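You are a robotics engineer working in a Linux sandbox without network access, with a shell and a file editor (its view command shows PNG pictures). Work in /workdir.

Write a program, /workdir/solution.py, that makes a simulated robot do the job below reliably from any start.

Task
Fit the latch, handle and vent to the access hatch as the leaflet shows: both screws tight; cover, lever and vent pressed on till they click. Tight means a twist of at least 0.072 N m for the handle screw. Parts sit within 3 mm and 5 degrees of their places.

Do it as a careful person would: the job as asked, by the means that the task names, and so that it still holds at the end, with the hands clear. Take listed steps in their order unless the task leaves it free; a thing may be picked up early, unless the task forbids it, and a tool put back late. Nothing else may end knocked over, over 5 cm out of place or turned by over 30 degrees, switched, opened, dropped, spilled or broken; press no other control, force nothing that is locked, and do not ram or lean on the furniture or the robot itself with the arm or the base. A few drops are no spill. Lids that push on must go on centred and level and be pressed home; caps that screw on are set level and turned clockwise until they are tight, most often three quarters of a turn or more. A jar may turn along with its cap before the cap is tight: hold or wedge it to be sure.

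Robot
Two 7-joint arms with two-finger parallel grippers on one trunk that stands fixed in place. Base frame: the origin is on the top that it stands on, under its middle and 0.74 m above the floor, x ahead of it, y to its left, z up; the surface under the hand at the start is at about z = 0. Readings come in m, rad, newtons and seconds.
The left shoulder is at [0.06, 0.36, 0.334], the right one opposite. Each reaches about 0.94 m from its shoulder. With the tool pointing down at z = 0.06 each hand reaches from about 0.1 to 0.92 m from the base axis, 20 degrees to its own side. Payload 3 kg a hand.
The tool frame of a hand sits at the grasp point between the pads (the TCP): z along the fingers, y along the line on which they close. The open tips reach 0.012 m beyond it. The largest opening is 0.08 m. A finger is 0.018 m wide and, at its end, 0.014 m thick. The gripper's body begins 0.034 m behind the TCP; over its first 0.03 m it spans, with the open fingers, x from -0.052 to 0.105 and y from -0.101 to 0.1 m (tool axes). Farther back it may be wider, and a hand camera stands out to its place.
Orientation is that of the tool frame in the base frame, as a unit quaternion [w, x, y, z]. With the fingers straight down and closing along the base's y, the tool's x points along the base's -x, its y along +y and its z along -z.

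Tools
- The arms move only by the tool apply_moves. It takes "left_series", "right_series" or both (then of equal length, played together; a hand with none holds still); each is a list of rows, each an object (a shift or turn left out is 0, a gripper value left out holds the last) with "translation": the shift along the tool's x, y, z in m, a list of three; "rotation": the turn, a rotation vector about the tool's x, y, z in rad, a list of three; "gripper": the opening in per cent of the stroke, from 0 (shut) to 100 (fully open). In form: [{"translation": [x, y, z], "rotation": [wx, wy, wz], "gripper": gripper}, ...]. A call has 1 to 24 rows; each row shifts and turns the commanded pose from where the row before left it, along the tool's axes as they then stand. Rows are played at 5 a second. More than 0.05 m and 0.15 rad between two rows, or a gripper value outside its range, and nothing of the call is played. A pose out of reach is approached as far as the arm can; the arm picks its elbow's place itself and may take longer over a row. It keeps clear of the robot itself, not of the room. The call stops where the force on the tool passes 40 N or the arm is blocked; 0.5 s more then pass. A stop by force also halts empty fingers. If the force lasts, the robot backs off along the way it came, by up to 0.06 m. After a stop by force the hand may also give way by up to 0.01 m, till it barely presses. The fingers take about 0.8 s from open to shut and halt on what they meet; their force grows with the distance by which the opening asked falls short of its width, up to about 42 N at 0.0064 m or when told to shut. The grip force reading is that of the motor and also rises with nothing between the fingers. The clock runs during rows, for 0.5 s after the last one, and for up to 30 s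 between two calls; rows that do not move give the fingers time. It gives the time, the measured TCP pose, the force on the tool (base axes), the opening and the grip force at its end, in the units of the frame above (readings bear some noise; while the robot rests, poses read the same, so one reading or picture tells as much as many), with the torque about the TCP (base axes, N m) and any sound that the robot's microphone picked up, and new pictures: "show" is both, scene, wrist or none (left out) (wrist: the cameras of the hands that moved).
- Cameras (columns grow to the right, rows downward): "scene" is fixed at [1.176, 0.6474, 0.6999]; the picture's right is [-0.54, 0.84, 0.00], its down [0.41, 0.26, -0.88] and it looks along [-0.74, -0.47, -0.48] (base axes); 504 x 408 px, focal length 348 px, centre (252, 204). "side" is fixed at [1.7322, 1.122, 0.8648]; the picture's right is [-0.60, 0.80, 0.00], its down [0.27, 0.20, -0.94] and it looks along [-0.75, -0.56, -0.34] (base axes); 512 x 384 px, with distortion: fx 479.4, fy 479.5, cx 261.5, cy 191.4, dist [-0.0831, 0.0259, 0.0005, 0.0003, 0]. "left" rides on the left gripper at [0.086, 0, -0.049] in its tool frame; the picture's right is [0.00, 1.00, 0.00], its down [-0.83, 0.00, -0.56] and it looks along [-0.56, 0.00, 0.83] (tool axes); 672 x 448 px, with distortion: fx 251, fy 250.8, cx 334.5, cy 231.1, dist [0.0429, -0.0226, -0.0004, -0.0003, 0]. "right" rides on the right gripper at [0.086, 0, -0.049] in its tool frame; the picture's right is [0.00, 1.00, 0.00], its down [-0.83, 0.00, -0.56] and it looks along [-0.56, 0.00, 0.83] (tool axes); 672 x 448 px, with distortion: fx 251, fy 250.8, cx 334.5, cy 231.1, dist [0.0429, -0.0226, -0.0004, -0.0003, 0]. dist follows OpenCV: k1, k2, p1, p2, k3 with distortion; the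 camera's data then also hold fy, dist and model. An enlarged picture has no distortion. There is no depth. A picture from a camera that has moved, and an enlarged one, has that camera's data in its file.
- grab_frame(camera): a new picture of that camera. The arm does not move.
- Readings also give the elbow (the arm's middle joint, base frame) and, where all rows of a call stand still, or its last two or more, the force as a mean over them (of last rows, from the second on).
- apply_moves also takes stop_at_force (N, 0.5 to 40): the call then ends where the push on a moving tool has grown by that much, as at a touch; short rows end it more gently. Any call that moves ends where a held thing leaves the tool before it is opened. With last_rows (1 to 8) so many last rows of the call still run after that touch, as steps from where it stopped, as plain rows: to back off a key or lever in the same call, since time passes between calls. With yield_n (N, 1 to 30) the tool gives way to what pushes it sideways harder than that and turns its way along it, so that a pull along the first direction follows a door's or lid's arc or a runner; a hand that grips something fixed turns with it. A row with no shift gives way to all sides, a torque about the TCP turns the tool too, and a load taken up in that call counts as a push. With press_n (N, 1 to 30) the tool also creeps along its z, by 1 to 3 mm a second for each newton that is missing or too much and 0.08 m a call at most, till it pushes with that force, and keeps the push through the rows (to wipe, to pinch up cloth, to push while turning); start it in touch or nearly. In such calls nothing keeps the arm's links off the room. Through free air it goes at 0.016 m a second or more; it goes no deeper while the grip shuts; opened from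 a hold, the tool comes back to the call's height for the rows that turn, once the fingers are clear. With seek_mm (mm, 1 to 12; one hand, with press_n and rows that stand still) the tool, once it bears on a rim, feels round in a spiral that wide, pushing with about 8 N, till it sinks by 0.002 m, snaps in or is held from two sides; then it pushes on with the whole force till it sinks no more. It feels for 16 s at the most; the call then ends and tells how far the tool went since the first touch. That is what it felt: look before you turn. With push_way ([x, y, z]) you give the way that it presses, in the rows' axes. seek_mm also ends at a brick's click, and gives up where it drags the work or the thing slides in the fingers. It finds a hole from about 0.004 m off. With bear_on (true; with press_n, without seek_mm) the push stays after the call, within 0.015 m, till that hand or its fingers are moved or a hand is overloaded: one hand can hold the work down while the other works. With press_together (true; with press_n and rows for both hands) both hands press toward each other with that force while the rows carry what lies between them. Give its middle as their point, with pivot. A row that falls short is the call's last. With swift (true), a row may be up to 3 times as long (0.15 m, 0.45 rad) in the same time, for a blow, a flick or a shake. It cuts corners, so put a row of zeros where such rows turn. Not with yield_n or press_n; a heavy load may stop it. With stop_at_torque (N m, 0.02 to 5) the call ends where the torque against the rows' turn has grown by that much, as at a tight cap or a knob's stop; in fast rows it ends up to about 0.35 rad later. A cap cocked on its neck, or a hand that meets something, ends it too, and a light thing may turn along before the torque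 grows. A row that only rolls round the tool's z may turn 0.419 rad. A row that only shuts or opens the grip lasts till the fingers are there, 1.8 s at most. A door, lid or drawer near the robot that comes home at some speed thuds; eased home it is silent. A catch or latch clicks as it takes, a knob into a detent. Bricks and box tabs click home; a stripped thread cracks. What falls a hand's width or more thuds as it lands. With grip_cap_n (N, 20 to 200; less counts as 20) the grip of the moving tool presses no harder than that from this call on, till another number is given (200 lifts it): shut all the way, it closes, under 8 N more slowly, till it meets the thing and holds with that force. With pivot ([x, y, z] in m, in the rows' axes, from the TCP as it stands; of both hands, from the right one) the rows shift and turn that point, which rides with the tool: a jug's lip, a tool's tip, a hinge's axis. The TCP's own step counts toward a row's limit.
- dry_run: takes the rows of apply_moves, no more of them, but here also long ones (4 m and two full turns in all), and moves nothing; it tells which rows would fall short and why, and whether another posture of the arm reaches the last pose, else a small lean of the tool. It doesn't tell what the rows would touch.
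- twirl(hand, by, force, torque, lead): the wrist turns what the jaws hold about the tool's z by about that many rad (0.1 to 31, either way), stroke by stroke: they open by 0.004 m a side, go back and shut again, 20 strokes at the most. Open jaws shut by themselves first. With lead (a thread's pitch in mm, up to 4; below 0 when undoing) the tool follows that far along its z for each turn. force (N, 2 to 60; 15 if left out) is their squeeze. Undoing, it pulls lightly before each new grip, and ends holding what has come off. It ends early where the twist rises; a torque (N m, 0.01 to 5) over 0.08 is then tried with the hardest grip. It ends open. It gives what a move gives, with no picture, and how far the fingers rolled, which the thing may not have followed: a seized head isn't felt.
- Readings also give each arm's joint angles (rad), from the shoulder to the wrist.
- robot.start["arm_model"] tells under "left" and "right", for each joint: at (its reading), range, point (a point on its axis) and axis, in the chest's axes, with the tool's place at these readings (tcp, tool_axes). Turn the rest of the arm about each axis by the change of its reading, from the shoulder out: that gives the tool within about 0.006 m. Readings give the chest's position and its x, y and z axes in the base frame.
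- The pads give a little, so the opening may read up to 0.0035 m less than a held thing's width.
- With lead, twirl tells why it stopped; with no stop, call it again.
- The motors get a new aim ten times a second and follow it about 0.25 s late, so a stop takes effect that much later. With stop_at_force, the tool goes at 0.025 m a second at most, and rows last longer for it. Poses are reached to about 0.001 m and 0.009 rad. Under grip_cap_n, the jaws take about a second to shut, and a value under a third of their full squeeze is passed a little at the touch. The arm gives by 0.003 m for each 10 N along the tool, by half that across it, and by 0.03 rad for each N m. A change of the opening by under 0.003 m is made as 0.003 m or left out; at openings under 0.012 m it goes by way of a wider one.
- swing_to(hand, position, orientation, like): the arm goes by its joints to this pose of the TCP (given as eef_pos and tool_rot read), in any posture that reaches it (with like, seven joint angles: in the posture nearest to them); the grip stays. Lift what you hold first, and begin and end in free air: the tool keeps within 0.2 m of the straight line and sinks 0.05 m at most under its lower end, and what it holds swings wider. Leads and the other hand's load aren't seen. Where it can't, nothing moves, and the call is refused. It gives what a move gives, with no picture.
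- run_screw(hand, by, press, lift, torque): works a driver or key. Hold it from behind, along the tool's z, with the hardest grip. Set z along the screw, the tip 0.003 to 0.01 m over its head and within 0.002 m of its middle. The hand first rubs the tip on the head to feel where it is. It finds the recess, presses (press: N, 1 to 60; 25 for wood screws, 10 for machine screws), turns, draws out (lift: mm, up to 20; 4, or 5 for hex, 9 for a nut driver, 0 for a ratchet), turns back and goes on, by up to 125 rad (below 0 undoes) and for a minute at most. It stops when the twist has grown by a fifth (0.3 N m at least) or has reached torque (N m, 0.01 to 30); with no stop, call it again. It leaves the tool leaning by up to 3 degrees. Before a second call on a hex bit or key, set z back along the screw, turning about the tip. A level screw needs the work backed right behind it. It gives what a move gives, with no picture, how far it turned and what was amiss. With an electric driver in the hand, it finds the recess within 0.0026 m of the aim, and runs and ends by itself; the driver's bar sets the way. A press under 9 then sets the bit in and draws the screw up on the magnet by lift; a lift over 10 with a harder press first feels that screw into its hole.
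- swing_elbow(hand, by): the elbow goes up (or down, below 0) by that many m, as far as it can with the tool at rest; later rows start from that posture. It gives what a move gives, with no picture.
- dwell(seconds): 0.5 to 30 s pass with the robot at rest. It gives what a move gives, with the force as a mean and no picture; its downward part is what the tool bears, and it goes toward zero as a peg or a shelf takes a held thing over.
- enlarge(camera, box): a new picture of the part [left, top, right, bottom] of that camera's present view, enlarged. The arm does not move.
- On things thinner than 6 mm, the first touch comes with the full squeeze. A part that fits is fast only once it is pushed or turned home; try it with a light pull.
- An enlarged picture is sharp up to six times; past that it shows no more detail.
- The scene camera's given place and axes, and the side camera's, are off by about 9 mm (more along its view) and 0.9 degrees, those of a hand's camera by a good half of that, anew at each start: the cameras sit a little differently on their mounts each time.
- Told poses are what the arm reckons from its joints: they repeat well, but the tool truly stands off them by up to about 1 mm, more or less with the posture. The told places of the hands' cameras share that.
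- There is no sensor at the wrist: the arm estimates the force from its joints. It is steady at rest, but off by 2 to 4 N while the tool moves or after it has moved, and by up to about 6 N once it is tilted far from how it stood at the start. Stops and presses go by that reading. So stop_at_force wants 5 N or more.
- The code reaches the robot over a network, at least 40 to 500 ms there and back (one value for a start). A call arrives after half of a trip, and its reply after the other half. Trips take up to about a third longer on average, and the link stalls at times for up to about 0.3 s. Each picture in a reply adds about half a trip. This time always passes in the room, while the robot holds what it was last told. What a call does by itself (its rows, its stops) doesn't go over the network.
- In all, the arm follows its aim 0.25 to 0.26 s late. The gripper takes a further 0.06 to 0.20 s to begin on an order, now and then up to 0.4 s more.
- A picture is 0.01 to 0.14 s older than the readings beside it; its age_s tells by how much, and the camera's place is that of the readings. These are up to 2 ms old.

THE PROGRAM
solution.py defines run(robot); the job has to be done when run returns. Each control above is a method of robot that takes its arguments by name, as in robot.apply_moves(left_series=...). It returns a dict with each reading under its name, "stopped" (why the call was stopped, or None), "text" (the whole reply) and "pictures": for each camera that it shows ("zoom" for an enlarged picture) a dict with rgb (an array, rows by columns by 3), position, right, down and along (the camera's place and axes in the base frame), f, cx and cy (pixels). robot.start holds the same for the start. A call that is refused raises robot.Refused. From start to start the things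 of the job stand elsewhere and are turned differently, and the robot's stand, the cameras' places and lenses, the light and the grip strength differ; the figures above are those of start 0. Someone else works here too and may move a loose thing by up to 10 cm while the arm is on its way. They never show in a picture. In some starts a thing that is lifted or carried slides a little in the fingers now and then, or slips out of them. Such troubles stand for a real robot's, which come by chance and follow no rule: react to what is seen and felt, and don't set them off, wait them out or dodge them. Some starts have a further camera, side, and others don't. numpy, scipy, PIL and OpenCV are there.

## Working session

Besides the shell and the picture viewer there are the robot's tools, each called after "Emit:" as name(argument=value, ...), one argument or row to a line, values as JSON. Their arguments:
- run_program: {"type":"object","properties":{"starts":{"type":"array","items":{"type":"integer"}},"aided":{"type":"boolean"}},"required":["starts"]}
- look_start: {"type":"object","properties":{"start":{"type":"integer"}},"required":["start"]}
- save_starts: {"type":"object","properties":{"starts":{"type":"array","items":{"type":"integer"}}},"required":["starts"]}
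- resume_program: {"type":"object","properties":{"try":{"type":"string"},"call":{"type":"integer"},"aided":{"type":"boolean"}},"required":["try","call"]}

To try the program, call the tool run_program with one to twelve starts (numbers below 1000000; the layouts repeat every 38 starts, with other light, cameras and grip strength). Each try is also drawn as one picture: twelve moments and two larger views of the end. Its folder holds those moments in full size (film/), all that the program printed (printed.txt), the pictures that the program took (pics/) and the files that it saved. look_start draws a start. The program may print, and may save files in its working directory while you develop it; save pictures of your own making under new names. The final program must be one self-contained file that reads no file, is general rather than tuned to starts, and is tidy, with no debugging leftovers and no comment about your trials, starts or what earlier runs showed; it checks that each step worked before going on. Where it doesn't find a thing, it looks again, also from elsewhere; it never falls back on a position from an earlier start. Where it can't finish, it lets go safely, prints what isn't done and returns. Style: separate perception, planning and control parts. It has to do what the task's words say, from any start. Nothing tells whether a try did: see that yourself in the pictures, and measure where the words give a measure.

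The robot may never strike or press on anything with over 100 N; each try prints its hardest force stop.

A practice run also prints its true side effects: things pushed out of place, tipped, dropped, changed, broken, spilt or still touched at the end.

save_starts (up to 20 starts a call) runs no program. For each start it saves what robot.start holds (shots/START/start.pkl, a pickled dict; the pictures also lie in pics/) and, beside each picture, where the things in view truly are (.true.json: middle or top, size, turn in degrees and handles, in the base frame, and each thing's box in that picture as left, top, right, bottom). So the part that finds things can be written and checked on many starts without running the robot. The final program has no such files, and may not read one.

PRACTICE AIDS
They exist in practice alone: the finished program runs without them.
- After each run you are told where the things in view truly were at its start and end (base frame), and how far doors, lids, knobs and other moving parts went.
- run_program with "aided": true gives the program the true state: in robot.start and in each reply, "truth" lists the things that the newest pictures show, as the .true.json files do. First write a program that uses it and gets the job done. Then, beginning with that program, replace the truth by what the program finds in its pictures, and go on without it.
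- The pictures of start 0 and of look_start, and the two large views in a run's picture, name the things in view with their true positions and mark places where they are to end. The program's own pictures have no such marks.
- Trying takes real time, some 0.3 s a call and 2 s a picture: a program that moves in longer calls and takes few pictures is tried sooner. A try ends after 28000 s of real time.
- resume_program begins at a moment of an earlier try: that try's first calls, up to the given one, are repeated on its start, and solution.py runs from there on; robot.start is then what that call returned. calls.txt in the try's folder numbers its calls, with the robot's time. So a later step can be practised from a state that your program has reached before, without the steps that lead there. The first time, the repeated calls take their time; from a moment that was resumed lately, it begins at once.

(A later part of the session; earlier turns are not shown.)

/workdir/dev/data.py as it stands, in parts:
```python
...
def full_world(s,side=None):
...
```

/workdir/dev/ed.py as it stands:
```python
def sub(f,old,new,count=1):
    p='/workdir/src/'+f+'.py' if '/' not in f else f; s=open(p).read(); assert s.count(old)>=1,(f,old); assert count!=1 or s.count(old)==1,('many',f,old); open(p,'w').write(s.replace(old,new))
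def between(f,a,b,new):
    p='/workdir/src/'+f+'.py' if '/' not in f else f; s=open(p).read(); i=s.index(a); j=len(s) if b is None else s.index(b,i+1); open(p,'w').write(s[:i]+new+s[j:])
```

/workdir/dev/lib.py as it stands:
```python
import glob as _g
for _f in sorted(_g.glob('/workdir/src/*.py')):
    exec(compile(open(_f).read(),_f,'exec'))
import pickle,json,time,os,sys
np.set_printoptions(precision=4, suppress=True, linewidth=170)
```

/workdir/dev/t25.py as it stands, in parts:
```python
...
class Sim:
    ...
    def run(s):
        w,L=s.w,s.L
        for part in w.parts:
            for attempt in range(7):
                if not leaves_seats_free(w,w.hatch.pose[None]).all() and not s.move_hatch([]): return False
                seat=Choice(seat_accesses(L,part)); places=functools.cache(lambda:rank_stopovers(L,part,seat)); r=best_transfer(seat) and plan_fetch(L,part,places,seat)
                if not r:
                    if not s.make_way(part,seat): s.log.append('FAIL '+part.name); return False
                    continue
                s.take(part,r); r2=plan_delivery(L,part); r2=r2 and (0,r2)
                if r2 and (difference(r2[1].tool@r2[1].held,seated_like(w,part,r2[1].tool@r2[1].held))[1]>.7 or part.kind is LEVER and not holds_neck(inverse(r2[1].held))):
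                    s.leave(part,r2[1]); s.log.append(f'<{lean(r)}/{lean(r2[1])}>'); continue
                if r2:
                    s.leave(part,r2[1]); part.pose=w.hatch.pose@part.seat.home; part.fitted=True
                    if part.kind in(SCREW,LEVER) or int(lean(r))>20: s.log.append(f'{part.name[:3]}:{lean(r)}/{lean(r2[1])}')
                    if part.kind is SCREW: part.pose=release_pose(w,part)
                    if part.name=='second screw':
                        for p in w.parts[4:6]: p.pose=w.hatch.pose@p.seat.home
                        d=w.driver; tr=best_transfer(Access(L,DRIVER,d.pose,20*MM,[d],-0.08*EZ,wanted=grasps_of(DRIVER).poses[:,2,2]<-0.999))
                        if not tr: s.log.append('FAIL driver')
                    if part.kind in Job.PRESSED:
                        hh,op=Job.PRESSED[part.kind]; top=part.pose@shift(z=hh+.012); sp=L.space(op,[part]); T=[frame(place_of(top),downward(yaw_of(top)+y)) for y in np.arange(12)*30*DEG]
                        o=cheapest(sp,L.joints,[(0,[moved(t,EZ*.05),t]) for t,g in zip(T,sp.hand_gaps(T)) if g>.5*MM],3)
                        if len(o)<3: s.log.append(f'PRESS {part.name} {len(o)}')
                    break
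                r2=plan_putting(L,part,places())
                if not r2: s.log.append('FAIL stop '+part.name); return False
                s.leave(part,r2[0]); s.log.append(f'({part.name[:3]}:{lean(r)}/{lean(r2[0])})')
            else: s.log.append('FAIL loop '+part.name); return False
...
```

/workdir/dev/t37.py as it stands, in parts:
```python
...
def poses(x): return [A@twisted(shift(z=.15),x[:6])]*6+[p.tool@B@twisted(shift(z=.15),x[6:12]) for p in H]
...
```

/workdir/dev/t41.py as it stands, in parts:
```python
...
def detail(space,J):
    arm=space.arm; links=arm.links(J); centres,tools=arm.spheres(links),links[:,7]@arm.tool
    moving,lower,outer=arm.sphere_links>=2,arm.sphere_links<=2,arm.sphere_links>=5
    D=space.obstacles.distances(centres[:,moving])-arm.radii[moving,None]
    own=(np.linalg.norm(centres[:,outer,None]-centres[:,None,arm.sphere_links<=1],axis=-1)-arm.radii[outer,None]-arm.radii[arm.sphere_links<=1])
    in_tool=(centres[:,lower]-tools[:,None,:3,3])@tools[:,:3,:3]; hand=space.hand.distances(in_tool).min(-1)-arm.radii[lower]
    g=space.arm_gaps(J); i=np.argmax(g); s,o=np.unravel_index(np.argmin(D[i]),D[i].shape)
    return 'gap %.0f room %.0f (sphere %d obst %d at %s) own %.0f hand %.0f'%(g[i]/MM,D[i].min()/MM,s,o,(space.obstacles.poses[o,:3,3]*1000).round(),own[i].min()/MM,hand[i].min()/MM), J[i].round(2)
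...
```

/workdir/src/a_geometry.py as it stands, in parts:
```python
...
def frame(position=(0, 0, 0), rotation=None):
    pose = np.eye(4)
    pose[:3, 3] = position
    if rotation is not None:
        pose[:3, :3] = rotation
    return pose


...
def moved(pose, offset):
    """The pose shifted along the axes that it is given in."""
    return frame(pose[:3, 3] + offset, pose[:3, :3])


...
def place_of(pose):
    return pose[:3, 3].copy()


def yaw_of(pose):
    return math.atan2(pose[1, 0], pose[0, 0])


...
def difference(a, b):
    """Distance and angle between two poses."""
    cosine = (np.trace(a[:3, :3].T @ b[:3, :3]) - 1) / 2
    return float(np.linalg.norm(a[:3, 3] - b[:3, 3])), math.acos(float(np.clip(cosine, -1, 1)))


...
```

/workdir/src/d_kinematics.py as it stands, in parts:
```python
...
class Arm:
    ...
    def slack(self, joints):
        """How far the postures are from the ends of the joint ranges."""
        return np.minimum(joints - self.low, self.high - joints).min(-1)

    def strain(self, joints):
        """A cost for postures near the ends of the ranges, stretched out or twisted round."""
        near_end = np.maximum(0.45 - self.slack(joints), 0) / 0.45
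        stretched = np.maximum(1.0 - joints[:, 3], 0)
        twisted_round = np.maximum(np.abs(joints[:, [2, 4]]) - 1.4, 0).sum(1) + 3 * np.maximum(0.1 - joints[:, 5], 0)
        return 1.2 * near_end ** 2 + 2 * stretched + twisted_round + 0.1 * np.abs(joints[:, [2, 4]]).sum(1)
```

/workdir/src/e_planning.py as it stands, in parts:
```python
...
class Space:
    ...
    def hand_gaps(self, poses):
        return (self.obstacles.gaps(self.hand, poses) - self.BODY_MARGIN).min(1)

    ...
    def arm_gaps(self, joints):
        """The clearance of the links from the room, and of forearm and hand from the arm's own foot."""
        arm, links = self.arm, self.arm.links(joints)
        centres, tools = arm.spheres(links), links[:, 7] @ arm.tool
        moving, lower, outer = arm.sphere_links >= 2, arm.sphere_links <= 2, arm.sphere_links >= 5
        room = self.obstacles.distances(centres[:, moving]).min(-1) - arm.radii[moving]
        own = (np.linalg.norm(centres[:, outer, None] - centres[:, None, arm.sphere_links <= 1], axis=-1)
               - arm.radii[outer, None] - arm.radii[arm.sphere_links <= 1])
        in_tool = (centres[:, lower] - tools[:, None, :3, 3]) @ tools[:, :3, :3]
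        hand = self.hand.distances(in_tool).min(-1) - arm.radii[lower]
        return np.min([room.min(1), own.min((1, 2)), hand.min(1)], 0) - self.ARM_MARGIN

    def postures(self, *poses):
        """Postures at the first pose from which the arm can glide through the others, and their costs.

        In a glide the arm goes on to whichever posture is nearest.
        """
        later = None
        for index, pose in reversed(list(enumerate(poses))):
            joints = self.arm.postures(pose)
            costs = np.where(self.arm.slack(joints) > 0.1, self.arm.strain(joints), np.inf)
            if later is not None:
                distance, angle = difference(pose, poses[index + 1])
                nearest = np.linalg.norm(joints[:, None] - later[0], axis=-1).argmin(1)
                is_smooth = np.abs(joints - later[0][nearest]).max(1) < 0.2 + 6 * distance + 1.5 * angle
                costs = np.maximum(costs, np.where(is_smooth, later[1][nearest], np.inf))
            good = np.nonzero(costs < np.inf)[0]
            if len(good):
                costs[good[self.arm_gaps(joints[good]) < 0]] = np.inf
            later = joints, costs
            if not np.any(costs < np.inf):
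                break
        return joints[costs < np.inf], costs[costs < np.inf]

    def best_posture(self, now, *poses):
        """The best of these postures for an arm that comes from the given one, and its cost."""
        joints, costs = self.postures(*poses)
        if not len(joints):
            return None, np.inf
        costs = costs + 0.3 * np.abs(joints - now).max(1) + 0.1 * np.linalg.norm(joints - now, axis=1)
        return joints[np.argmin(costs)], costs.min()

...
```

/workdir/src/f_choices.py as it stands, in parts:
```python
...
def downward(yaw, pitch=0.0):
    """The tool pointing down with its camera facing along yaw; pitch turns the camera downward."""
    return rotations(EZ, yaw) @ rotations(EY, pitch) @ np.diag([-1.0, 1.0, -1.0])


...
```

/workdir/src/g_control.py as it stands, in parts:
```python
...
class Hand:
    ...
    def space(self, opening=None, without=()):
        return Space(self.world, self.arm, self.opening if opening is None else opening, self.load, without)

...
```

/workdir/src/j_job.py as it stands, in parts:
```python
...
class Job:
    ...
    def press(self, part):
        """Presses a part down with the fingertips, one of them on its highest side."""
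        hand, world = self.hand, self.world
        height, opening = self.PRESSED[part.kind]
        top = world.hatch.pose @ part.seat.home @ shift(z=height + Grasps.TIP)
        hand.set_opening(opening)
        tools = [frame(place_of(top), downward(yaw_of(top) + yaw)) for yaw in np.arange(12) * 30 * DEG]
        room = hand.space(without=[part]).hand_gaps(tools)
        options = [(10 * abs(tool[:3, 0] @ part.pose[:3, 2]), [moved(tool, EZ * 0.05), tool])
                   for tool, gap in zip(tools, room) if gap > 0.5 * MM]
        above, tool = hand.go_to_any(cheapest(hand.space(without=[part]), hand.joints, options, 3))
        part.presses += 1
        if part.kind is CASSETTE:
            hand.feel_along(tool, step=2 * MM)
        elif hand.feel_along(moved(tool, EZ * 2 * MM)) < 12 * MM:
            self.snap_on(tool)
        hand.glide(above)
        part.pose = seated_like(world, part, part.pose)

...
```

View /workdir/pics/m.png

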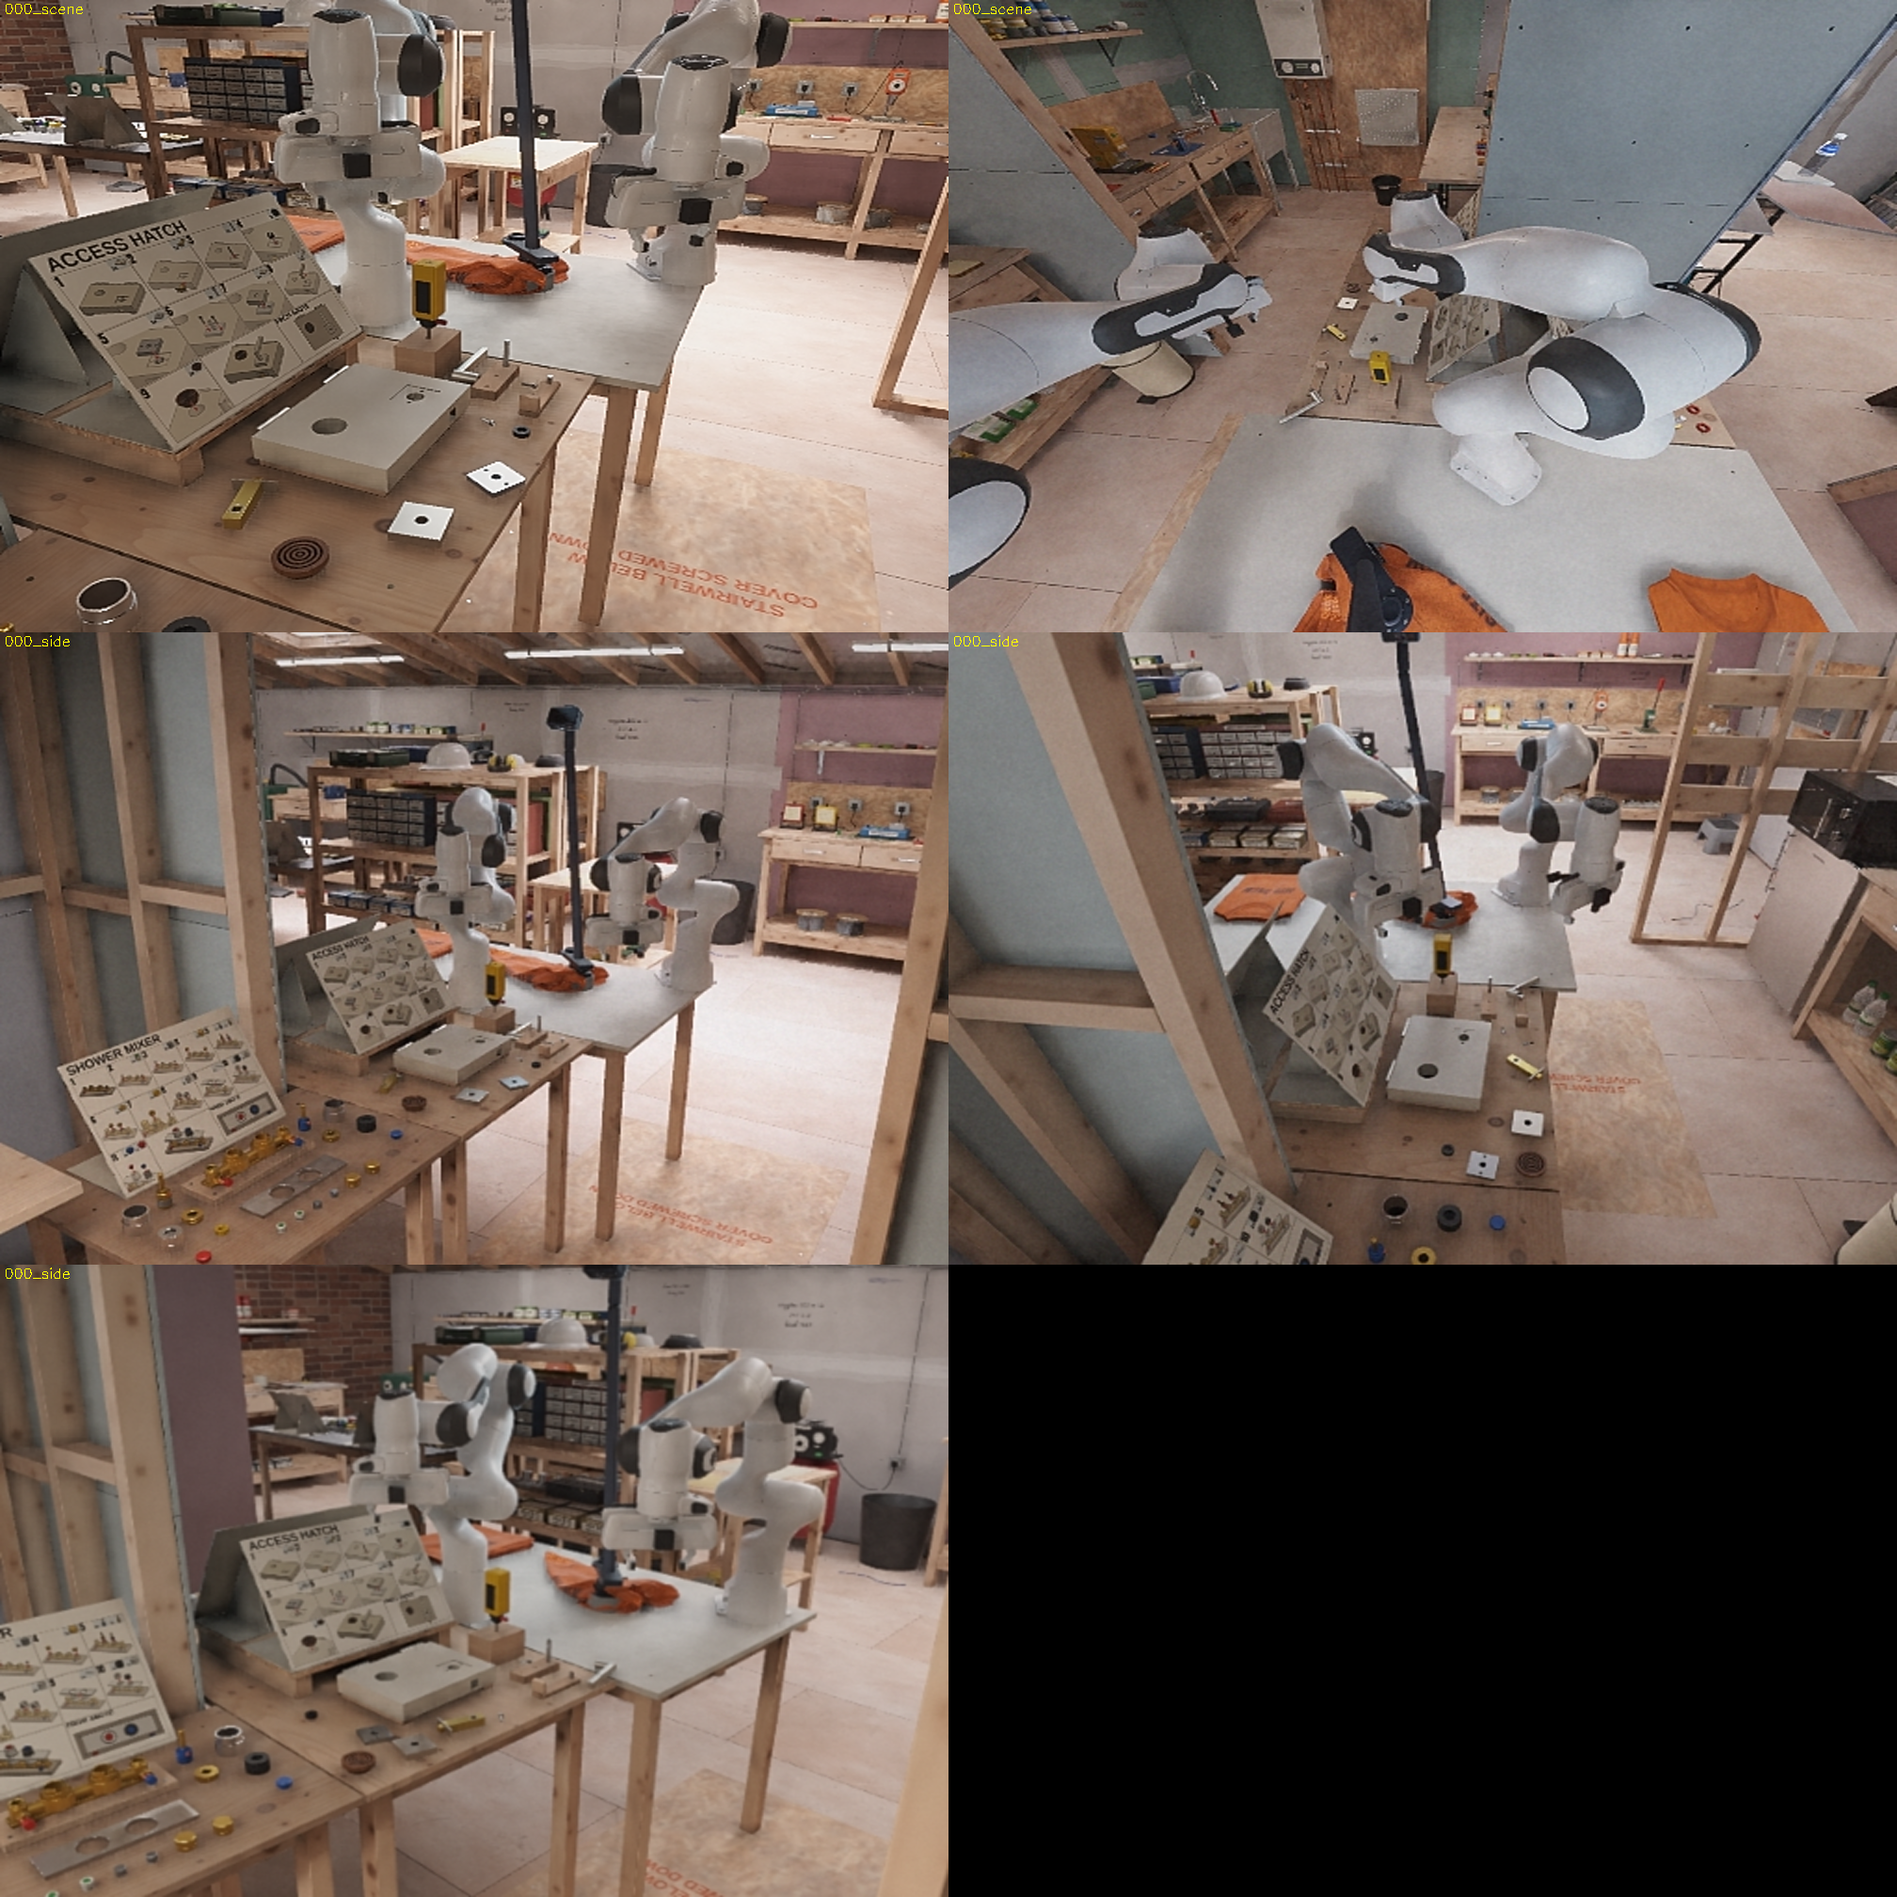

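```bash
cd /workdir/dev; export OMP_NUM_THREADS=1; python3 - <<'E'
from ed import *
sub('e_planning.py','costs = np.where(self.arm.slack(joints) > 0.1, self.arm.strain(joints), np.inf)','costs = np.where(self.arm.slack(joints) > 0.02, self.arm.strain(joints), np.inf)')
sub('e_planning.py','return np.min([room.min(1), own.min((1, 2)), hand.min(1)], 0) - self.ARM_MARGIN','return np.min([room.min(1) - self.ARM_MARGIN, own.min((1, 2)), hand.min(1)], 0)')
sub('d_kinematics.py','''        near_end = np.maximum(0.45 - self.slack(joints), 0) / 0.45
''','''        slack = self.slack(joints)
        near_end = 1.2 * np.maximum(1 - slack / 0.45, 0) ** 2 + 3 * np.maximum(1 - slack / 0.12, 0)
''')
sub('d_kinematics.py','return 1.2 * near_end ** 2 + 2 * stretched','return near_end + 2 * stretched')
E
cat ed.py; cat > t42.py <<'E'
from t41 import *
for n in (6,8,16):
    w,L,T=full_world(n); w.is_surveyed=True; d=w.driver
    e=L.space(0.062,[d]); top=place_of(d.pose)+EZ*.195
    for yaw in (0,180,90,270):
        t=frame(top,downward(yaw*DEG+yaw_of(w.bench))); J=L.arm.postures(t); J=J[L.arm.slack(J)>0.02]
        q,c=e.best_posture(L.joints,moved(t,EZ*.05),t,moved(t,EZ*.1))
        print(n,yaw,len(J),c,None if q is None else q.round(2),detail(e,J))
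E
python3 t42.py
```

```text
def sub(f,old,new,count=1):
    p='/workdir/src/'+f+'.py' if '/' not in f else f; s=open(p).read(); assert s.count(old)>=1,(f,old); assert count!=1 or s.count(old)==1,('many',f,old); open(p,'w').write(s.replace(old,new))
def between(f,a,b,new):
    p='/workdir/src/'+f+'.py' if '/' not in f else f; s=open(p).read(); i=s.index(a); j=len(s) if b is None else s.index(b,i+1); open(p,'w').write(s[:i]+new+s[j:])
6 0 41 inf None ('gap 51 room 123 (sphere 10 obst 4 at [-30.   0. 500.]) own 59 hand 101', array([-0.1 , -0.67,  0.47,  3.02,  0.41,  0.78,  0.76]))
6 180 42 inf None ('gap 52 room 108 (sphere 0 obst 1 at [ 208. -750.  175.]) own 60 hand 96', array([ 0.62, -0.66, -0.46,  3.02, -0.4 ,  0.78, -1.82]))
6 90 41 inf None ('gap 52 room 124 (sphere 10 obst 4 at [-30.   0. 500.]) own 60 hand 109', array([-0.09, -0.66,  0.46,  3.02,  0.4 ,  0.78, -0.8 ]))
6 270 34 inf None ('gap 51 room 108 (sphere 0 obst 1 at [ 208. -750.  175.]) own 59 hand 136', array([ 0.63, -0.67, -0.47,  3.02, -0.41,  0.78, -3.38]))
8 0 46 inf None ('gap 60 room 117 (sphere 0 obst 1 at [ 211. -752.  175.]) own 68 hand 104', array([ 0.52, -0.63, -0.34,  3.01, -0.29,  0.75,  1.24]))
8 180 46 inf None ('gap 60 room 127 (sphere 11 obst 1 at [ 211. -752.  175.]) own 68 hand 105', array([-0.  , -0.63,  0.33,  3.01,  0.28,  0.75, -2.3 ]))
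8 90 48 inf None ('gap 59 room 127 (sphere 11 obst 1 at [ 211. -752.  175.]) own 67 hand 116', array([-0.02, -0.63,  0.35,  3.01,  0.3 ,  0.75, -0.74]))
8 270 37 inf None ('gap 62 room 117 (sphere 8 obst 1 at [ 211. -752.  175.]) own 70 hand 138', array([ 0.48, -0.62, -0.29,  3.02, -0.25,  0.74, -3.5 ]))
16 0 30 inf None ('gap 17 room 103 (sphere 8 obst 1 at [ 208. -821.  175.]) own 25 hand 72', array([-2.51,  0.83,  2.35,  3.01, -0.72,  0.92,  1.3 ]))
16 180 30 inf None ('gap 16 room 24 (sphere 4 obst 4 at [-30.   0. 500.]) own 25 hand 96', array([ 2.55,  0.83, -2.35,  3.01,  0.71,  0.92, -2.84]))
16 90 28 inf None ('gap 16 room 102 (sphere 8 obst 1 at [ 208. -821.  175.]) own 24 hand 98', array([-2.5 ,  0.84,  2.34,  3.01, -0.73,  0.93, -0.26]))
16 270 28 inf None ('gap 12 room 101 (sphere 8 obst 1 at [ 208. -821.  175.]) own 20 hand 96', array([-2.47,  0.86,  2.31,  3.01, -0.76,  0.95, -3.38]))Traceback (most recent call last):
  File "<stdin>", line 2, in <module>
  File "/workdir/dev/ed.py", line 2, in sub
    p='/workdir/src/'+f+'.py' if '/' not in f else f; s=open(p).read(); assert s.count(old)>=1,(f,old); assert count!=1 or s.count(old)==1,('many',f,old); open(p,'w').write(s.replace(old,new))
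                                                        ~~~~^^^
FileNotFoundError: [Errno 2] No such file or directory: '/workdir/src/e_planning.py.py'
```

```bash
cd /workdir/dev; export OMP_NUM_THREADS=1; python3 - <<'E'
from ed import *
sub('e_planning','costs = np.where(self.arm.slack(joints) > 0.1, self.arm.strain(joints), np.inf)','costs = np.where(self.arm.slack(joints) > 0.02, self.arm.strain(joints), np.inf)')
sub('e_planning','return np.min([room.min(1), own.min((1, 2)), hand.min(1)], 0) - self.ARM_MARGIN','return np.min([room.min(1) - self.ARM_MARGIN, own.min((1, 2)), hand.min(1)], 0)')
sub('d_kinematics','''        near_end = np.maximum(0.45 - self.slack(joints), 0) / 0.45
''','''        slack = self.slack(joints)
        near_end = 1.2 * np.maximum(1 - slack / 0.45, 0) ** 2 + 3 * np.maximum(1 - slack / 0.12, 0)
''')
sub('d_kinematics','return 1.2 * near_end ** 2 + 2 * stretched','return near_end + 2 * stretched')
E
python3 t42.py; cat rig.py
```

```text
6 0 41 2.4874386363020227 [ 1.22 -1.22 -0.98  2.88 -0.92  1.37  1.78] ('gap 59 room 123 (sphere 10 obst 4 at [-30.   0. 500.]) own 59 hand 101', array([-0.1 , -0.67,  0.47,  3.02,  0.41,  0.78,  0.76]))
6 180 42 2.1513756441463796 [ 1.24 -1.25 -1.    2.88 -0.95  1.4  -1.34] ('gap 60 room 108 (sphere 0 obst 1 at [ 208. -750.  175.]) own 60 hand 96', array([ 0.62, -0.66, -0.46,  3.02, -0.4 ,  0.78, -1.82]))
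6 90 41 2.180551377441596 [ 1.23 -1.24 -0.99  2.88 -0.94  1.39  0.22] ('gap 60 room 124 (sphere 10 obst 4 at [-30.   0. 500.]) own 60 hand 109', array([-0.09, -0.66,  0.46,  3.02,  0.4 ,  0.78, -0.8 ]))
6 270 34 2.9331926409272535 [ 1.18 -1.18 -0.96  2.89 -0.89  1.33 -2.96] ('gap 59 room 108 (sphere 0 obst 1 at [ 208. -750.  175.]) own 59 hand 136', array([ 0.63, -0.67, -0.47,  3.02, -0.41,  0.78, -3.38]))
8 0 46 2.269859295067633 [ 1.23 -1.22 -0.99  2.87 -0.93  1.38  1.78] ('gap 68 room 117 (sphere 0 obst 1 at [ 211. -752.  175.]) own 68 hand 104', array([ 0.52, -0.63, -0.34,  3.01, -0.29,  0.75,  1.24]))
8 180 46 1.9166807183323629 [ 1.25 -1.26 -1.01  2.87 -0.96  1.41 -1.34] ('gap 68 room 127 (sphere 11 obst 1 at [ 211. -752.  175.]) own 68 hand 105', array([-0.  , -0.63,  0.33,  3.01,  0.28,  0.75, -2.3 ]))
8 90 48 1.96344082322816 [ 1.24 -1.24 -1.    2.87 -0.94  1.39  0.22] ('gap 67 room 127 (sphere 11 obst 1 at [ 211. -752.  175.]) own 67 hand 116', array([-0.02, -0.63,  0.35,  3.01,  0.3 ,  0.75, -0.74]))
8 270 37 2.5755183016742347 [ 1.19 -1.18 -0.97  2.88 -0.9   1.33 -2.96] ('gap 70 room 117 (sphere 8 obst 1 at [ 211. -752.  175.]) own 70 hand 138', array([ 0.48, -0.62, -0.29,  3.02, -0.25,  0.74, -3.5 ]))
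16 0 30 3.520186900398549 [ 0.88 -1.17 -0.92  2.92 -0.86  1.31  1.48] ('gap 25 room 103 (sphere 8 obst 1 at [ 208. -821.  175.]) own 25 hand 72', array([-2.51,  0.83,  2.35,  3.01, -0.72,  0.92,  1.3 ]))
16 180 30 3.190888974238632 [ 0.91 -1.2  -0.94  2.91 -0.88  1.34 -1.64] ('gap 22 room 102 (sphere 8 obst 1 at [ 208. -821.  175.]) own 22 hand 71', array([-2.48,  0.85,  2.32,  3.01, -0.75,  0.94, -1.82]))
16 90 28 3.204453820460945 [ 0.89 -1.19 -0.93  2.92 -0.87  1.33 -0.08] ('gap 24 room 102 (sphere 8 obst 1 at [ 208. -821.  175.]) own 24 hand 98', array([-2.5 ,  0.84,  2.34,  3.01, -0.73,  0.93, -0.26]))
16 270 28 4.078446030407441 [ 0.85 -1.14 -0.89  2.92 -0.82  1.28 -3.26] ('gap 20 room 101 (sphere 8 obst 1 at [ 208. -821.  175.]) own 20 hand 96', array([-2.47,  0.86,  2.31,  3.01, -0.76,  0.95, -3.38]))
# dev harness around the real job: logging, overlays, checkpoints
import lib
from h import *
STATE=dict(k=0,robot=None)
def f1(v): return '['+' '.join('%.1f'%x for x in v)+']'
def dshow(T): a,b=show(T); return f1(a)+f1(b)
import builtins
def both(*a,**k):
    with open('log.txt','a') as o: builtins.print(*a,file=o)
    if a[0].startswith(('Trouble','GAVE','END','Not done','Done')): builtins.print(*(str(x)[:110].replace('Trouble while trying to ','T ') for x in a))
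import h
lib.print=h.print=print=both
def log(*a): print('  #%d t%.0f'%(STATE['robot'].n,STATE['robot'].last['t']),*a)
_bf=lib.best_fit
def bf(pictures,shape,poses,sp,reach,blockers,restarts=0,pivot=None,worth="merit"):
    f=_bf(pictures,shape,poses,sp,reach,blockers,restarts,pivot,worth); fr=sys._getframe(1); who=fr.f_code.co_name
    if who=='match': who=fr.f_back.f_code.co_name
    if who=='best_of': who='measure_load'
    if who!='search_part':
        name=[k.name for k in vars(lib).values() if isinstance(k,Kind) and k.shape is shape]; name=name[0] if name else 'plate'; STATE['k']+=1
        mid=apply(poses[0],shape.corners().mean(0)); P=frame(mid,pivot[:3,:3] if who=='measure_load' else None)
        log(f"{STATE['k']} {who} {name} s{f.score:.2f} sh{f.share:.2f} d",dshow(inverse(P)@f.pose@inverse(poses[0])@P))
        os.makedirs('my',exist_ok=True); ps=f.pictures[-2:]
        cv2.imwrite(f"my/{STATE['k']:03d}_{who}_{name}.jpg",np.hstack([overlay(p,shape,f.pose,f.camera(f.pictures.index(p)),blockers,gain=1.3) for p in ps]))
    return f
lib.best_fit=bf
def wrap_method(cls,name,before=None,after=None):
    f=getattr(cls,name)
    def g(self,*a,**k):
        if before: before(self,*a,**k)
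        r=f(self,*a,**k)
        if after: after(self,r,*a,**k)
        return r
    setattr(cls,name,g)
lean=lambda T:np.arccos(min(1,-T[2,2]))/DEG
wrap_method(Handling,'take',lambda s,t,r:log('TAKE',t.name,'lean %.0f'%lean(r.tool),'open %.0f'%(r.opening/MM),'nudged'*r.is_nudged,'tcp',f1(place_of(inverse(r.held))/MM)),lambda s,_,t,r:log('gap %.1f'%(s.hand.opening/MM)))
wrap_method(Handling,'let_go',lambda s,*a:log('LETGO',s.held.name,'lean %.0f'%lean(s.hand.pose),'F',f1(s.hand.force),'at',dshow(inverse(s.world.hatch.pose)@s.hand.pose@s.hand.load[1])))
wrap_method(Handling,'drag_hatch',lambda s,g:log('DRAG',dshow(inverse(s.world.bench)@s.world.hatch.pose),'->',dshow(inverse(s.world.bench)@g)))
wrap_method(Handling,'make_way',lambda s,p,at_seat:log('MAKEWAY',p.name,at_seat))
wrap_method(Handling,'park',lambda s,p,k:log('PARK',p.name))
wrap_method(Sight,'survey',None,lambda s,_:log('SURVEY',s.hand.side,'mount',dshow(s.hand.mount),'missing',[p.name for p in s.world.parts if p.pose is None]))
def rd(s,r,reply):
    if STATE['robot'] is None: return
    e=' | '.join(l for l in extra(reply).split(' | ') if l and not l.startswith(('stopped','the call','Enlarged','stops so far'))) if 'text' in reply else ''
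    if reply.get('stopped') or e and reply is not s.robot.start: log('REPLY',(reply.get('stopped') or '').replace('stopped in ','').replace('the force on the tool changed by as much','touch')[:60],e[:330],'z %.1f'%(s.pose[2,3]/MM),'F',f1(s.force))
wrap_method(Hand,'read',None,rd)
def go(robot,ck=None,upto=None,patch=None):
    robot=Proxy(robot); t0=time.time()
    if ck: job,first,STATE['k']=restore(ck,robot)
    else: job,first=Job(robot),0
    STATE['robot']=robot
    if patch: patch(job)
    for i,(name,step) in list(enumerate(job.steps()))[first:upto]:
        print('STEP',i,name,'real %.0f'%(time.time()-t0))
        if not job.insist(name,step): print('GAVE UP',name); break
        checkpoint(str(i+1),robot,(job,i+1,STATE['k']))
    job.insist('get clear',job.withdraw)
    print('END real %.0f'%(time.time()-t0),'calls',robot.n,'t',robot.last['t'])
    return job
```

```bash
cd /workdir/dev; export OMP_NUM_THREADS=1; python3 - <<'E'
from ed import *
between('e_planning','            costs = np.where(self.arm.slack(joints) > 0.02','            later = joints, costs','''            costs = np.where(self.arm.slack(joints) > 0.02, 0.0, np.inf)
            if later is not None:
                distance, angle = difference(pose, poses[index + 1])
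                nearest = np.linalg.norm(joints[:, None] - later[0], axis=-1).argmin(1)
                is_smooth = np.abs(joints - later[0][nearest]).max(1) < 0.2 + 6 * distance + 1.5 * angle
                costs = np.maximum(costs, np.where(is_smooth, later[1][nearest], np.inf))
            good = np.nonzero(costs < np.inf)[0]
            if len(good):
                gaps = self.arm_gaps(joints[good])
                crowding = np.where(gaps < 0, np.inf, 1.5 * np.maximum(1 - gaps / (20 * MM), 0))
                costs[good] = np.maximum(costs[good], self.arm.strain(joints[good]) + crowding)
''')
sub('j_job','''        room = hand.space(without=[part]).hand_gaps(tools)
''','''        room = hand.space(without=[part]).hand_gaps([moved(tool, EZ * 3 * MM) for tool in tools])
''')
sub('./t25.py','sp.hand_gaps(T))','sp.hand_gaps([moved(t,EZ*.003) for t in T]))')
E
python3 t42.py | cut -c1-90; (timeout 570 python3 t25.py 3 21 6 8 16 22 > o1 2>&1 & timeout 570 python3 t25.py 24 27 20 31 0 > o2 2>&1; wait); cat o1 o2
```

```text
6 0 41 2.900798869470048 [-0.51 -1.02  0.83  2.91  0.75  1.19  0.46] ('gap 59 room 123 (sp
6 180 42 3.0975301808078926 [ 1.02 -1.01 -0.82  2.91 -0.74  1.17 -1.52] ('gap 60 room 108 
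6 90 41 2.9049054089005915 [-0.49 -1.01  0.82  2.91  0.74  1.17 -1.1 ] ('gap 60 room 124 (
6 270 34 3.7069086759813183 [ 1.03 -1.02 -0.83  2.91 -0.75  1.19 -3.08] ('gap 59 room 108 
8 0 46 2.62588571958368 [-0.51 -1.    0.83  2.9   0.74  1.17  0.46] ('gap 68 room 117 (sph
8 180 46 2.8464283760082645 [ 1.03 -1.01 -0.83  2.9  -0.74  1.18 -1.52] ('gap 68 room 127 
8 90 48 2.665139456352061 [-0.5  -0.99  0.82  2.9   0.73  1.16 -1.1 ] ('gap 67 room 127 (s
8 270 37 3.2858657438828 [ 1.04 -1.02 -0.85  2.9  -0.76  1.19 -3.08] ('gap 70 room 117 (sp
16 0 30 4.3638147439284936 [ 0.73 -1.03 -0.78  2.94 -0.71  1.18  1.36] ('gap 25 room 103 (
16 180 30 4.2028296791032895 [ 0.68 -1.   -0.74  2.95 -0.67  1.15 -1.82] ('gap 22 room 102
16 90 28 4.060836477521987 [ 0.67 -0.99 -0.72  2.95 -0.65  1.14 -0.26] ('gap 24 room 102 (
16 270 28 4.749755062892771 [ 0.7  -1.01 -0.75  2.94 -0.68  1.16 -3.38] ('gap 20 room 101 
3 park latch [520, 15] HATCH [ 45. 120.] 15 spi:22/23 way:first screw HATCH [  0. -30.] 0 (fir:1/1) fir:46/38 way:second screw [no way 0] FAIL second screw 54s
21 spi:22/23 (fir:1/1) fir:46/38 (sec:1/1) sec:46/38 (lev:15/15) <45/45> lev:0/0 51s
6 spi:23/22 (fir:1/1) fir:46/37 (sec:0/0) sec:46/37 (lev:8/15) lev:45/45 ven:23/22 44s
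8 spi:22/23 (fir:1/1) fir:46/37 (sec:31/31) sec:46/37 <45/45> lev:7/8 38s
16 (lat:7/8) spi:23/22 (fir:7/8) fir:46/37 (sec:8/8) sec:46/37 (lev:31/30) <30/60> lev:7/7 56s
22 spi:23/23 (fir:8/8) fir:46/38 (sec:7/7) sec:46/38 way:lever [no way 1] FAIL lever 34s
24 spi:23/23 way:first screw HATCH [45. 15.] 0 (fir:8/8) fir:46/38 (sec:7/7) sec:46/38 (lev:14/15) lev:45/45 way:vent HATCH [-15.  30.] 15 ven:30/30 65s
27 spi:22/23 (fir:7/8) fir:46/38 (sec:16/16) sec:46/38 lev:2/7 37s
20 [no hatch move] 2s
31 spi:22/23 (fir:1/1) fir:46/38 (sec:2/2) sec:46/38 way:lever [no way 0] FAIL lever 29s
0 spi:22/22 ros:30/30 (fir:7/7) fir:46/37 way:second screw HATCH [90. -0.] 0 (sec:7/8) sec:46/38 (lev:1/0) lev:45/45 60s
```

Emit:
run_program(
  starts=[90,84,93],
)

```text
start 90: the program ran to its end; ended at 1239 s after 695 calls; force stops 0; side effects: none; picture: runs/029_start90/film.png
truly, at the start (base frame, m): access hatch middle [0.528, 0.11, 0.029], turned 180.0 degrees; tubular latch middle [0.532, 0.264, 0.009], turned 76.0 degrees; square spindle middle [0.261, 0.212, 0.04], turned 180.0 degrees; spring cassette middle [0.752, 0.197, 0.005], turned -80.0 degrees; inner rose plate middle [0.677, 0.264, 0.005], turned 14.0 degrees; handle screw middle [0.736, 0.294, 0.003], turned 99.0 degrees; handle screw middle [0.309, 0.347, 0.003], turned 17.0 degrees; rose cover middle [0.737, 0.086, 0.008], turned -79.0 degrees; lever handle middle [0.335, 0.27, 0.016], turned -18.0 degrees; round vent middle [0.801, 0.29, 0.011], turned 109.0 degrees; access hatch leaflet middle [0.528, -0.114, 0.203], turned 180.0 degrees; electric cross screwdriver middle [0.293, 0.091, 0.159], turned 180.0 degrees; way bar (green end pushed in: it drives in; red: o middle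 [0.293, 0.096, 0.108], slid to 0.005 (shut -0.005, open 0.005); electric cross screwdriver shaft middle [0.293, 0.09, 0.055], turned to -0.0 degrees (shut 0.0, open 360.0); trim sleeve middle [0.93, 0.07, 0.021], turned 180.0 degrees; flow knob middle [0.93, 0.16, 0.013], turned 180.0 degrees
truly, at the end (base frame, m): access hatch middle [0.528, 0.111, 0.029], turned 180.0 degrees; tubular latch middle [0.467, 0.182, 0.031], turned -180.0 degrees; square spindle middle [0.467, 0.155, 0.054], turned -180.0 degrees; spring cassette middle [0.466, 0.155, 0.045], turned -120.0 degrees; inner rose plate middle [0.466, 0.154, 0.056], turned 0.0 degrees; rose cover middle [0.466, 0.153, 0.062], turned -90.0 degrees; lever handle middle [0.57, 0.214, 0.04], turned -11.0 degrees; round vent middle [0.801, 0.29, 0.011], turned 109.0 degrees; trim sleeve middle [0.93, 0.07, 0.021], turned 180.0 degrees; access hatch leaflet middle [0.528, -0.114, 0.203], turned 180.0 degrees; flow knob middle [0.93, 0.16, 0.013], turned 180.0 degrees; diverter cartridge middle [1.005, 0.051, 0.034], turned 180.0 degrees; knob insert middle [0.93, 0.24, 0.008], turned 180.0 degrees; retaining nut middle [1.005, 0.125, 0.007], turned 180.0 degrees; heating manifold leaflet middle [0.522, -0.331, 0.203], turned 0.0 degrees; inlet cap middle [1.065, 0.285, 0.01], turned 180.0 degrees
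truly, parts that move: way bar (green end pushed in: it drives in; red: o slides from -5 (shut) to 5 (open) mm: 5 at the start, 5 to 5 on the way, 5 at the end; electric cross screwdriver shaft turns from 0 (shut) to 360 (open) degrees: -0 at the start, -4617.1 to -0 on the way, -4617.1 at the end
T fit the lever: the arm did not get to where it was sent.
T fit the lever: the rose cover is not where it was.
T fit the lever: the rose cover is not where it was.
T fit the lever: the rose cover is not where it was.
T fit the lever: the rose cover is not where it was.
T fit the lever: the rose cover is not where it was.
T fit the lever: the lever was not found.
GAVE UP fit the lever
END real 1507 calls 693 t 1239.0

start 84: the program ran to its end; ended at 1016 s after 686 calls; force stops 0; side effects: none; picture: runs/029_start84/film.png
truly, at the start (base frame, m): access hatch middle [0.523, -0.445, 0.029], turned 137.0 degrees; tubular latch middle [0.683, -0.353, 0.009], turned 28.0 degrees; square spindle middle [0.405, -0.176, 0.04], turned 135.0 degrees; spring cassette middle [0.64, -0.633, 0.005], turned -139.0 degrees; inner rose plate middle [0.721, -0.505, 0.005], turned -154.0 degrees; handle screw middle [0.371, -0.222, 0.003], turned -88.0 degrees; handle screw middle [0.647, -0.279, 0.003], turned 74.0 degrees; rose cover middle [0.769, -0.43, 0.008], turned 120.0 degrees; lever handle middle [0.45, -0.082, 0.01], turned -31.0 degrees; round vent middle [0.834, -0.518, 0.011], turned -73.0 degrees; electric cross screwdriver middle [0.342, -0.284, 0.159], turned 135.0 degrees; access hatch leaflet middle [0.364, -0.595, 0.203], turned 135.0 degrees; way bar (green end pushed in: it drives in; red: o middle [0.346, -0.281, 0.108], slid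 to 0.005 (shut -0.005, open 0.005); heating manifold leaflet middle [0.206, -0.745, 0.203], turned -45.0 degrees
truly, at the end (base frame, m): access hatch middle [0.503, -0.471, 0.029], turned 144.0 degrees; tubular latch middle [0.493, -0.379, 0.031], turned 144.0 degrees; square spindle middle [0.477, -0.4, 0.054], turned 53.0 degrees; spring cassette middle [0.478, -0.4, 0.045], turned -122.0 degrees; inner rose plate middle [0.477, -0.402, 0.058], turned 144.0 degrees; rose cover middle [0.769, -0.43, 0.008], turned 120.0 degrees; lever handle middle [0.45, -0.082, 0.01], turned -31.0 degrees; round vent middle [0.834, -0.518, 0.011], turned -73.0 degrees; way bar (green end pushed in: it drives in; red: o middle [0.346, -0.281, 0.108], slid to 0.005 (shut -0.005, open 0.005); electric cross screwdriver middle [0.342, -0.284, 0.159], turned 135.0 degrees; electric cross screwdriver shaft middle [0.342, -0.285, 0.055], turned to -0.0 degrees (shut 0.0, open 360.0); access hatch leaflet middle [0.364, -0.595, 0.203], turned 135.0 degrees
truly, parts that move: way bar (green end pushed in: it drives in; red: o slides from -5 (shut) to 5 (open) mm: 5 at the start, 5 to 5 on the way, 5 at the end; electric cross screwdriver shaft turns from 0 (shut) to 360 (open) degrees: -0 at the start, -0 to -0 on the way, -0 at the end
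T fit the latch: the hatch is not where it was.
T fit the latch: the hatch is not where it was.
T fit the rose plate: the fingers missed the rose plate.
T fit the first screw: the first screw has slid in the fingers.
T fit the first screw: the first screw is 1.6 mm beside its seat, 12.0 mm out of it and 
T fit the first screw: the fingers met something on their way to the first screw.
T fit the first screw: the rose plate is not where it was.
T fit the first screw: the screw slipped out of the fingers.
T fit the first screw: the rose plate is not where it was.
T fit the first screw: the rose plate is not where it was.
GAVE UP fit the first screw
END real 1173 calls 685 t 1016.0

start 93: the program ran to its end; ended at 1365 s after 769 calls; force stops 0; side effects: none; picture: runs/029_start93/film.png
truly, at the start (base frame, m): access hatch middle [0.528, 0.11, 0.029], turned 180.0 degrees; tubular latch middle [0.714, 0.084, 0.009], turned 24.0 degrees; square spindle middle [0.261, 0.212, 0.04], turned 180.0 degrees; spring cassette middle [0.788, 0.037, 0.005], turned 146.0 degrees; inner rose plate middle [0.814, 0.191, 0.005], turned 171.0 degrees; handle screw middle [0.308, 0.248, 0.003], turned -110.0 degrees; rose cover middle [0.701, 0.192, 0.008], turned 94.0 degrees; lever handle middle [0.39, 0.296, 0.01], turned -104.0 degrees; round vent middle [0.551, 0.276, 0.011], turned -118.0 degrees; access hatch leaflet middle [0.528, -0.114, 0.203], turned 180.0 degrees; electric cross screwdriver middle [0.293, 0.091, 0.159], turned 180.0 degrees; way bar (green end pushed in: it drives in; red: o middle [0.293, 0.096, 0.108], slid to 0.005 (shut -0.005, open 0.005); electric cross screwdriver shaft middle [0.293, 0.09, 0.055], turned to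 -0.0 degrees (shut 0.0, open 360.0); heating manifold leaflet middle [0.522, -0.331, 0.203], turned 0.0 degrees
truly, at the end (base frame, m): access hatch middle [0.526, 0.114, 0.029], turned 179.0 degrees; tubular latch middle [0.466, 0.186, 0.031], turned 178.0 degrees; square spindle middle [0.469, 0.163, 0.076], turned 177.0 degrees; spring cassette middle [0.464, 0.157, 0.045], turned 119.0 degrees; inner rose plate middle [0.465, 0.158, 0.056], turned 179.0 degrees; rose cover middle [0.465, 0.158, 0.062], turned 89.0 degrees; lever handle middle [0.465, 0.091, 0.072], turned 179.0 degrees; round vent middle [0.551, 0.276, 0.011], turned -118.0 degrees; electric cross screwdriver middle [0.292, 0.091, 0.159], turned -180.0 degrees; access hatch leaflet middle [0.528, -0.114, 0.203], turned 180.0 degrees; heating manifold leaflet middle [0.522, -0.331, 0.203], turned 0.0 degrees
truly, parts that move: way bar (green end pushed in: it drives in; red: o slides from -5 (shut) to 5 (open) mm: 5 at the start, 5 to 5 on the way, 5 at the end; electric cross screwdriver shaft turns from 0 (shut) to 360 (open) degrees: -0 at the start, -4619.4 to -0 on the way, -4619.4 at the end
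T fit the lever: the rose cover is not where it was.
T fit the lever: the rose cover is not where it was.
T fit the lever: the rose cover is not where it was.
T fit the lever: the rose cover is not where it was.
T fit the lever: the rose cover is not where it was.
T fit the lever: the rose cover is not where it was.
T fit the lever: the rose cover is not where it was.
GAVE UP fit the lever
END real 1641 calls 763 t 1364.7
```

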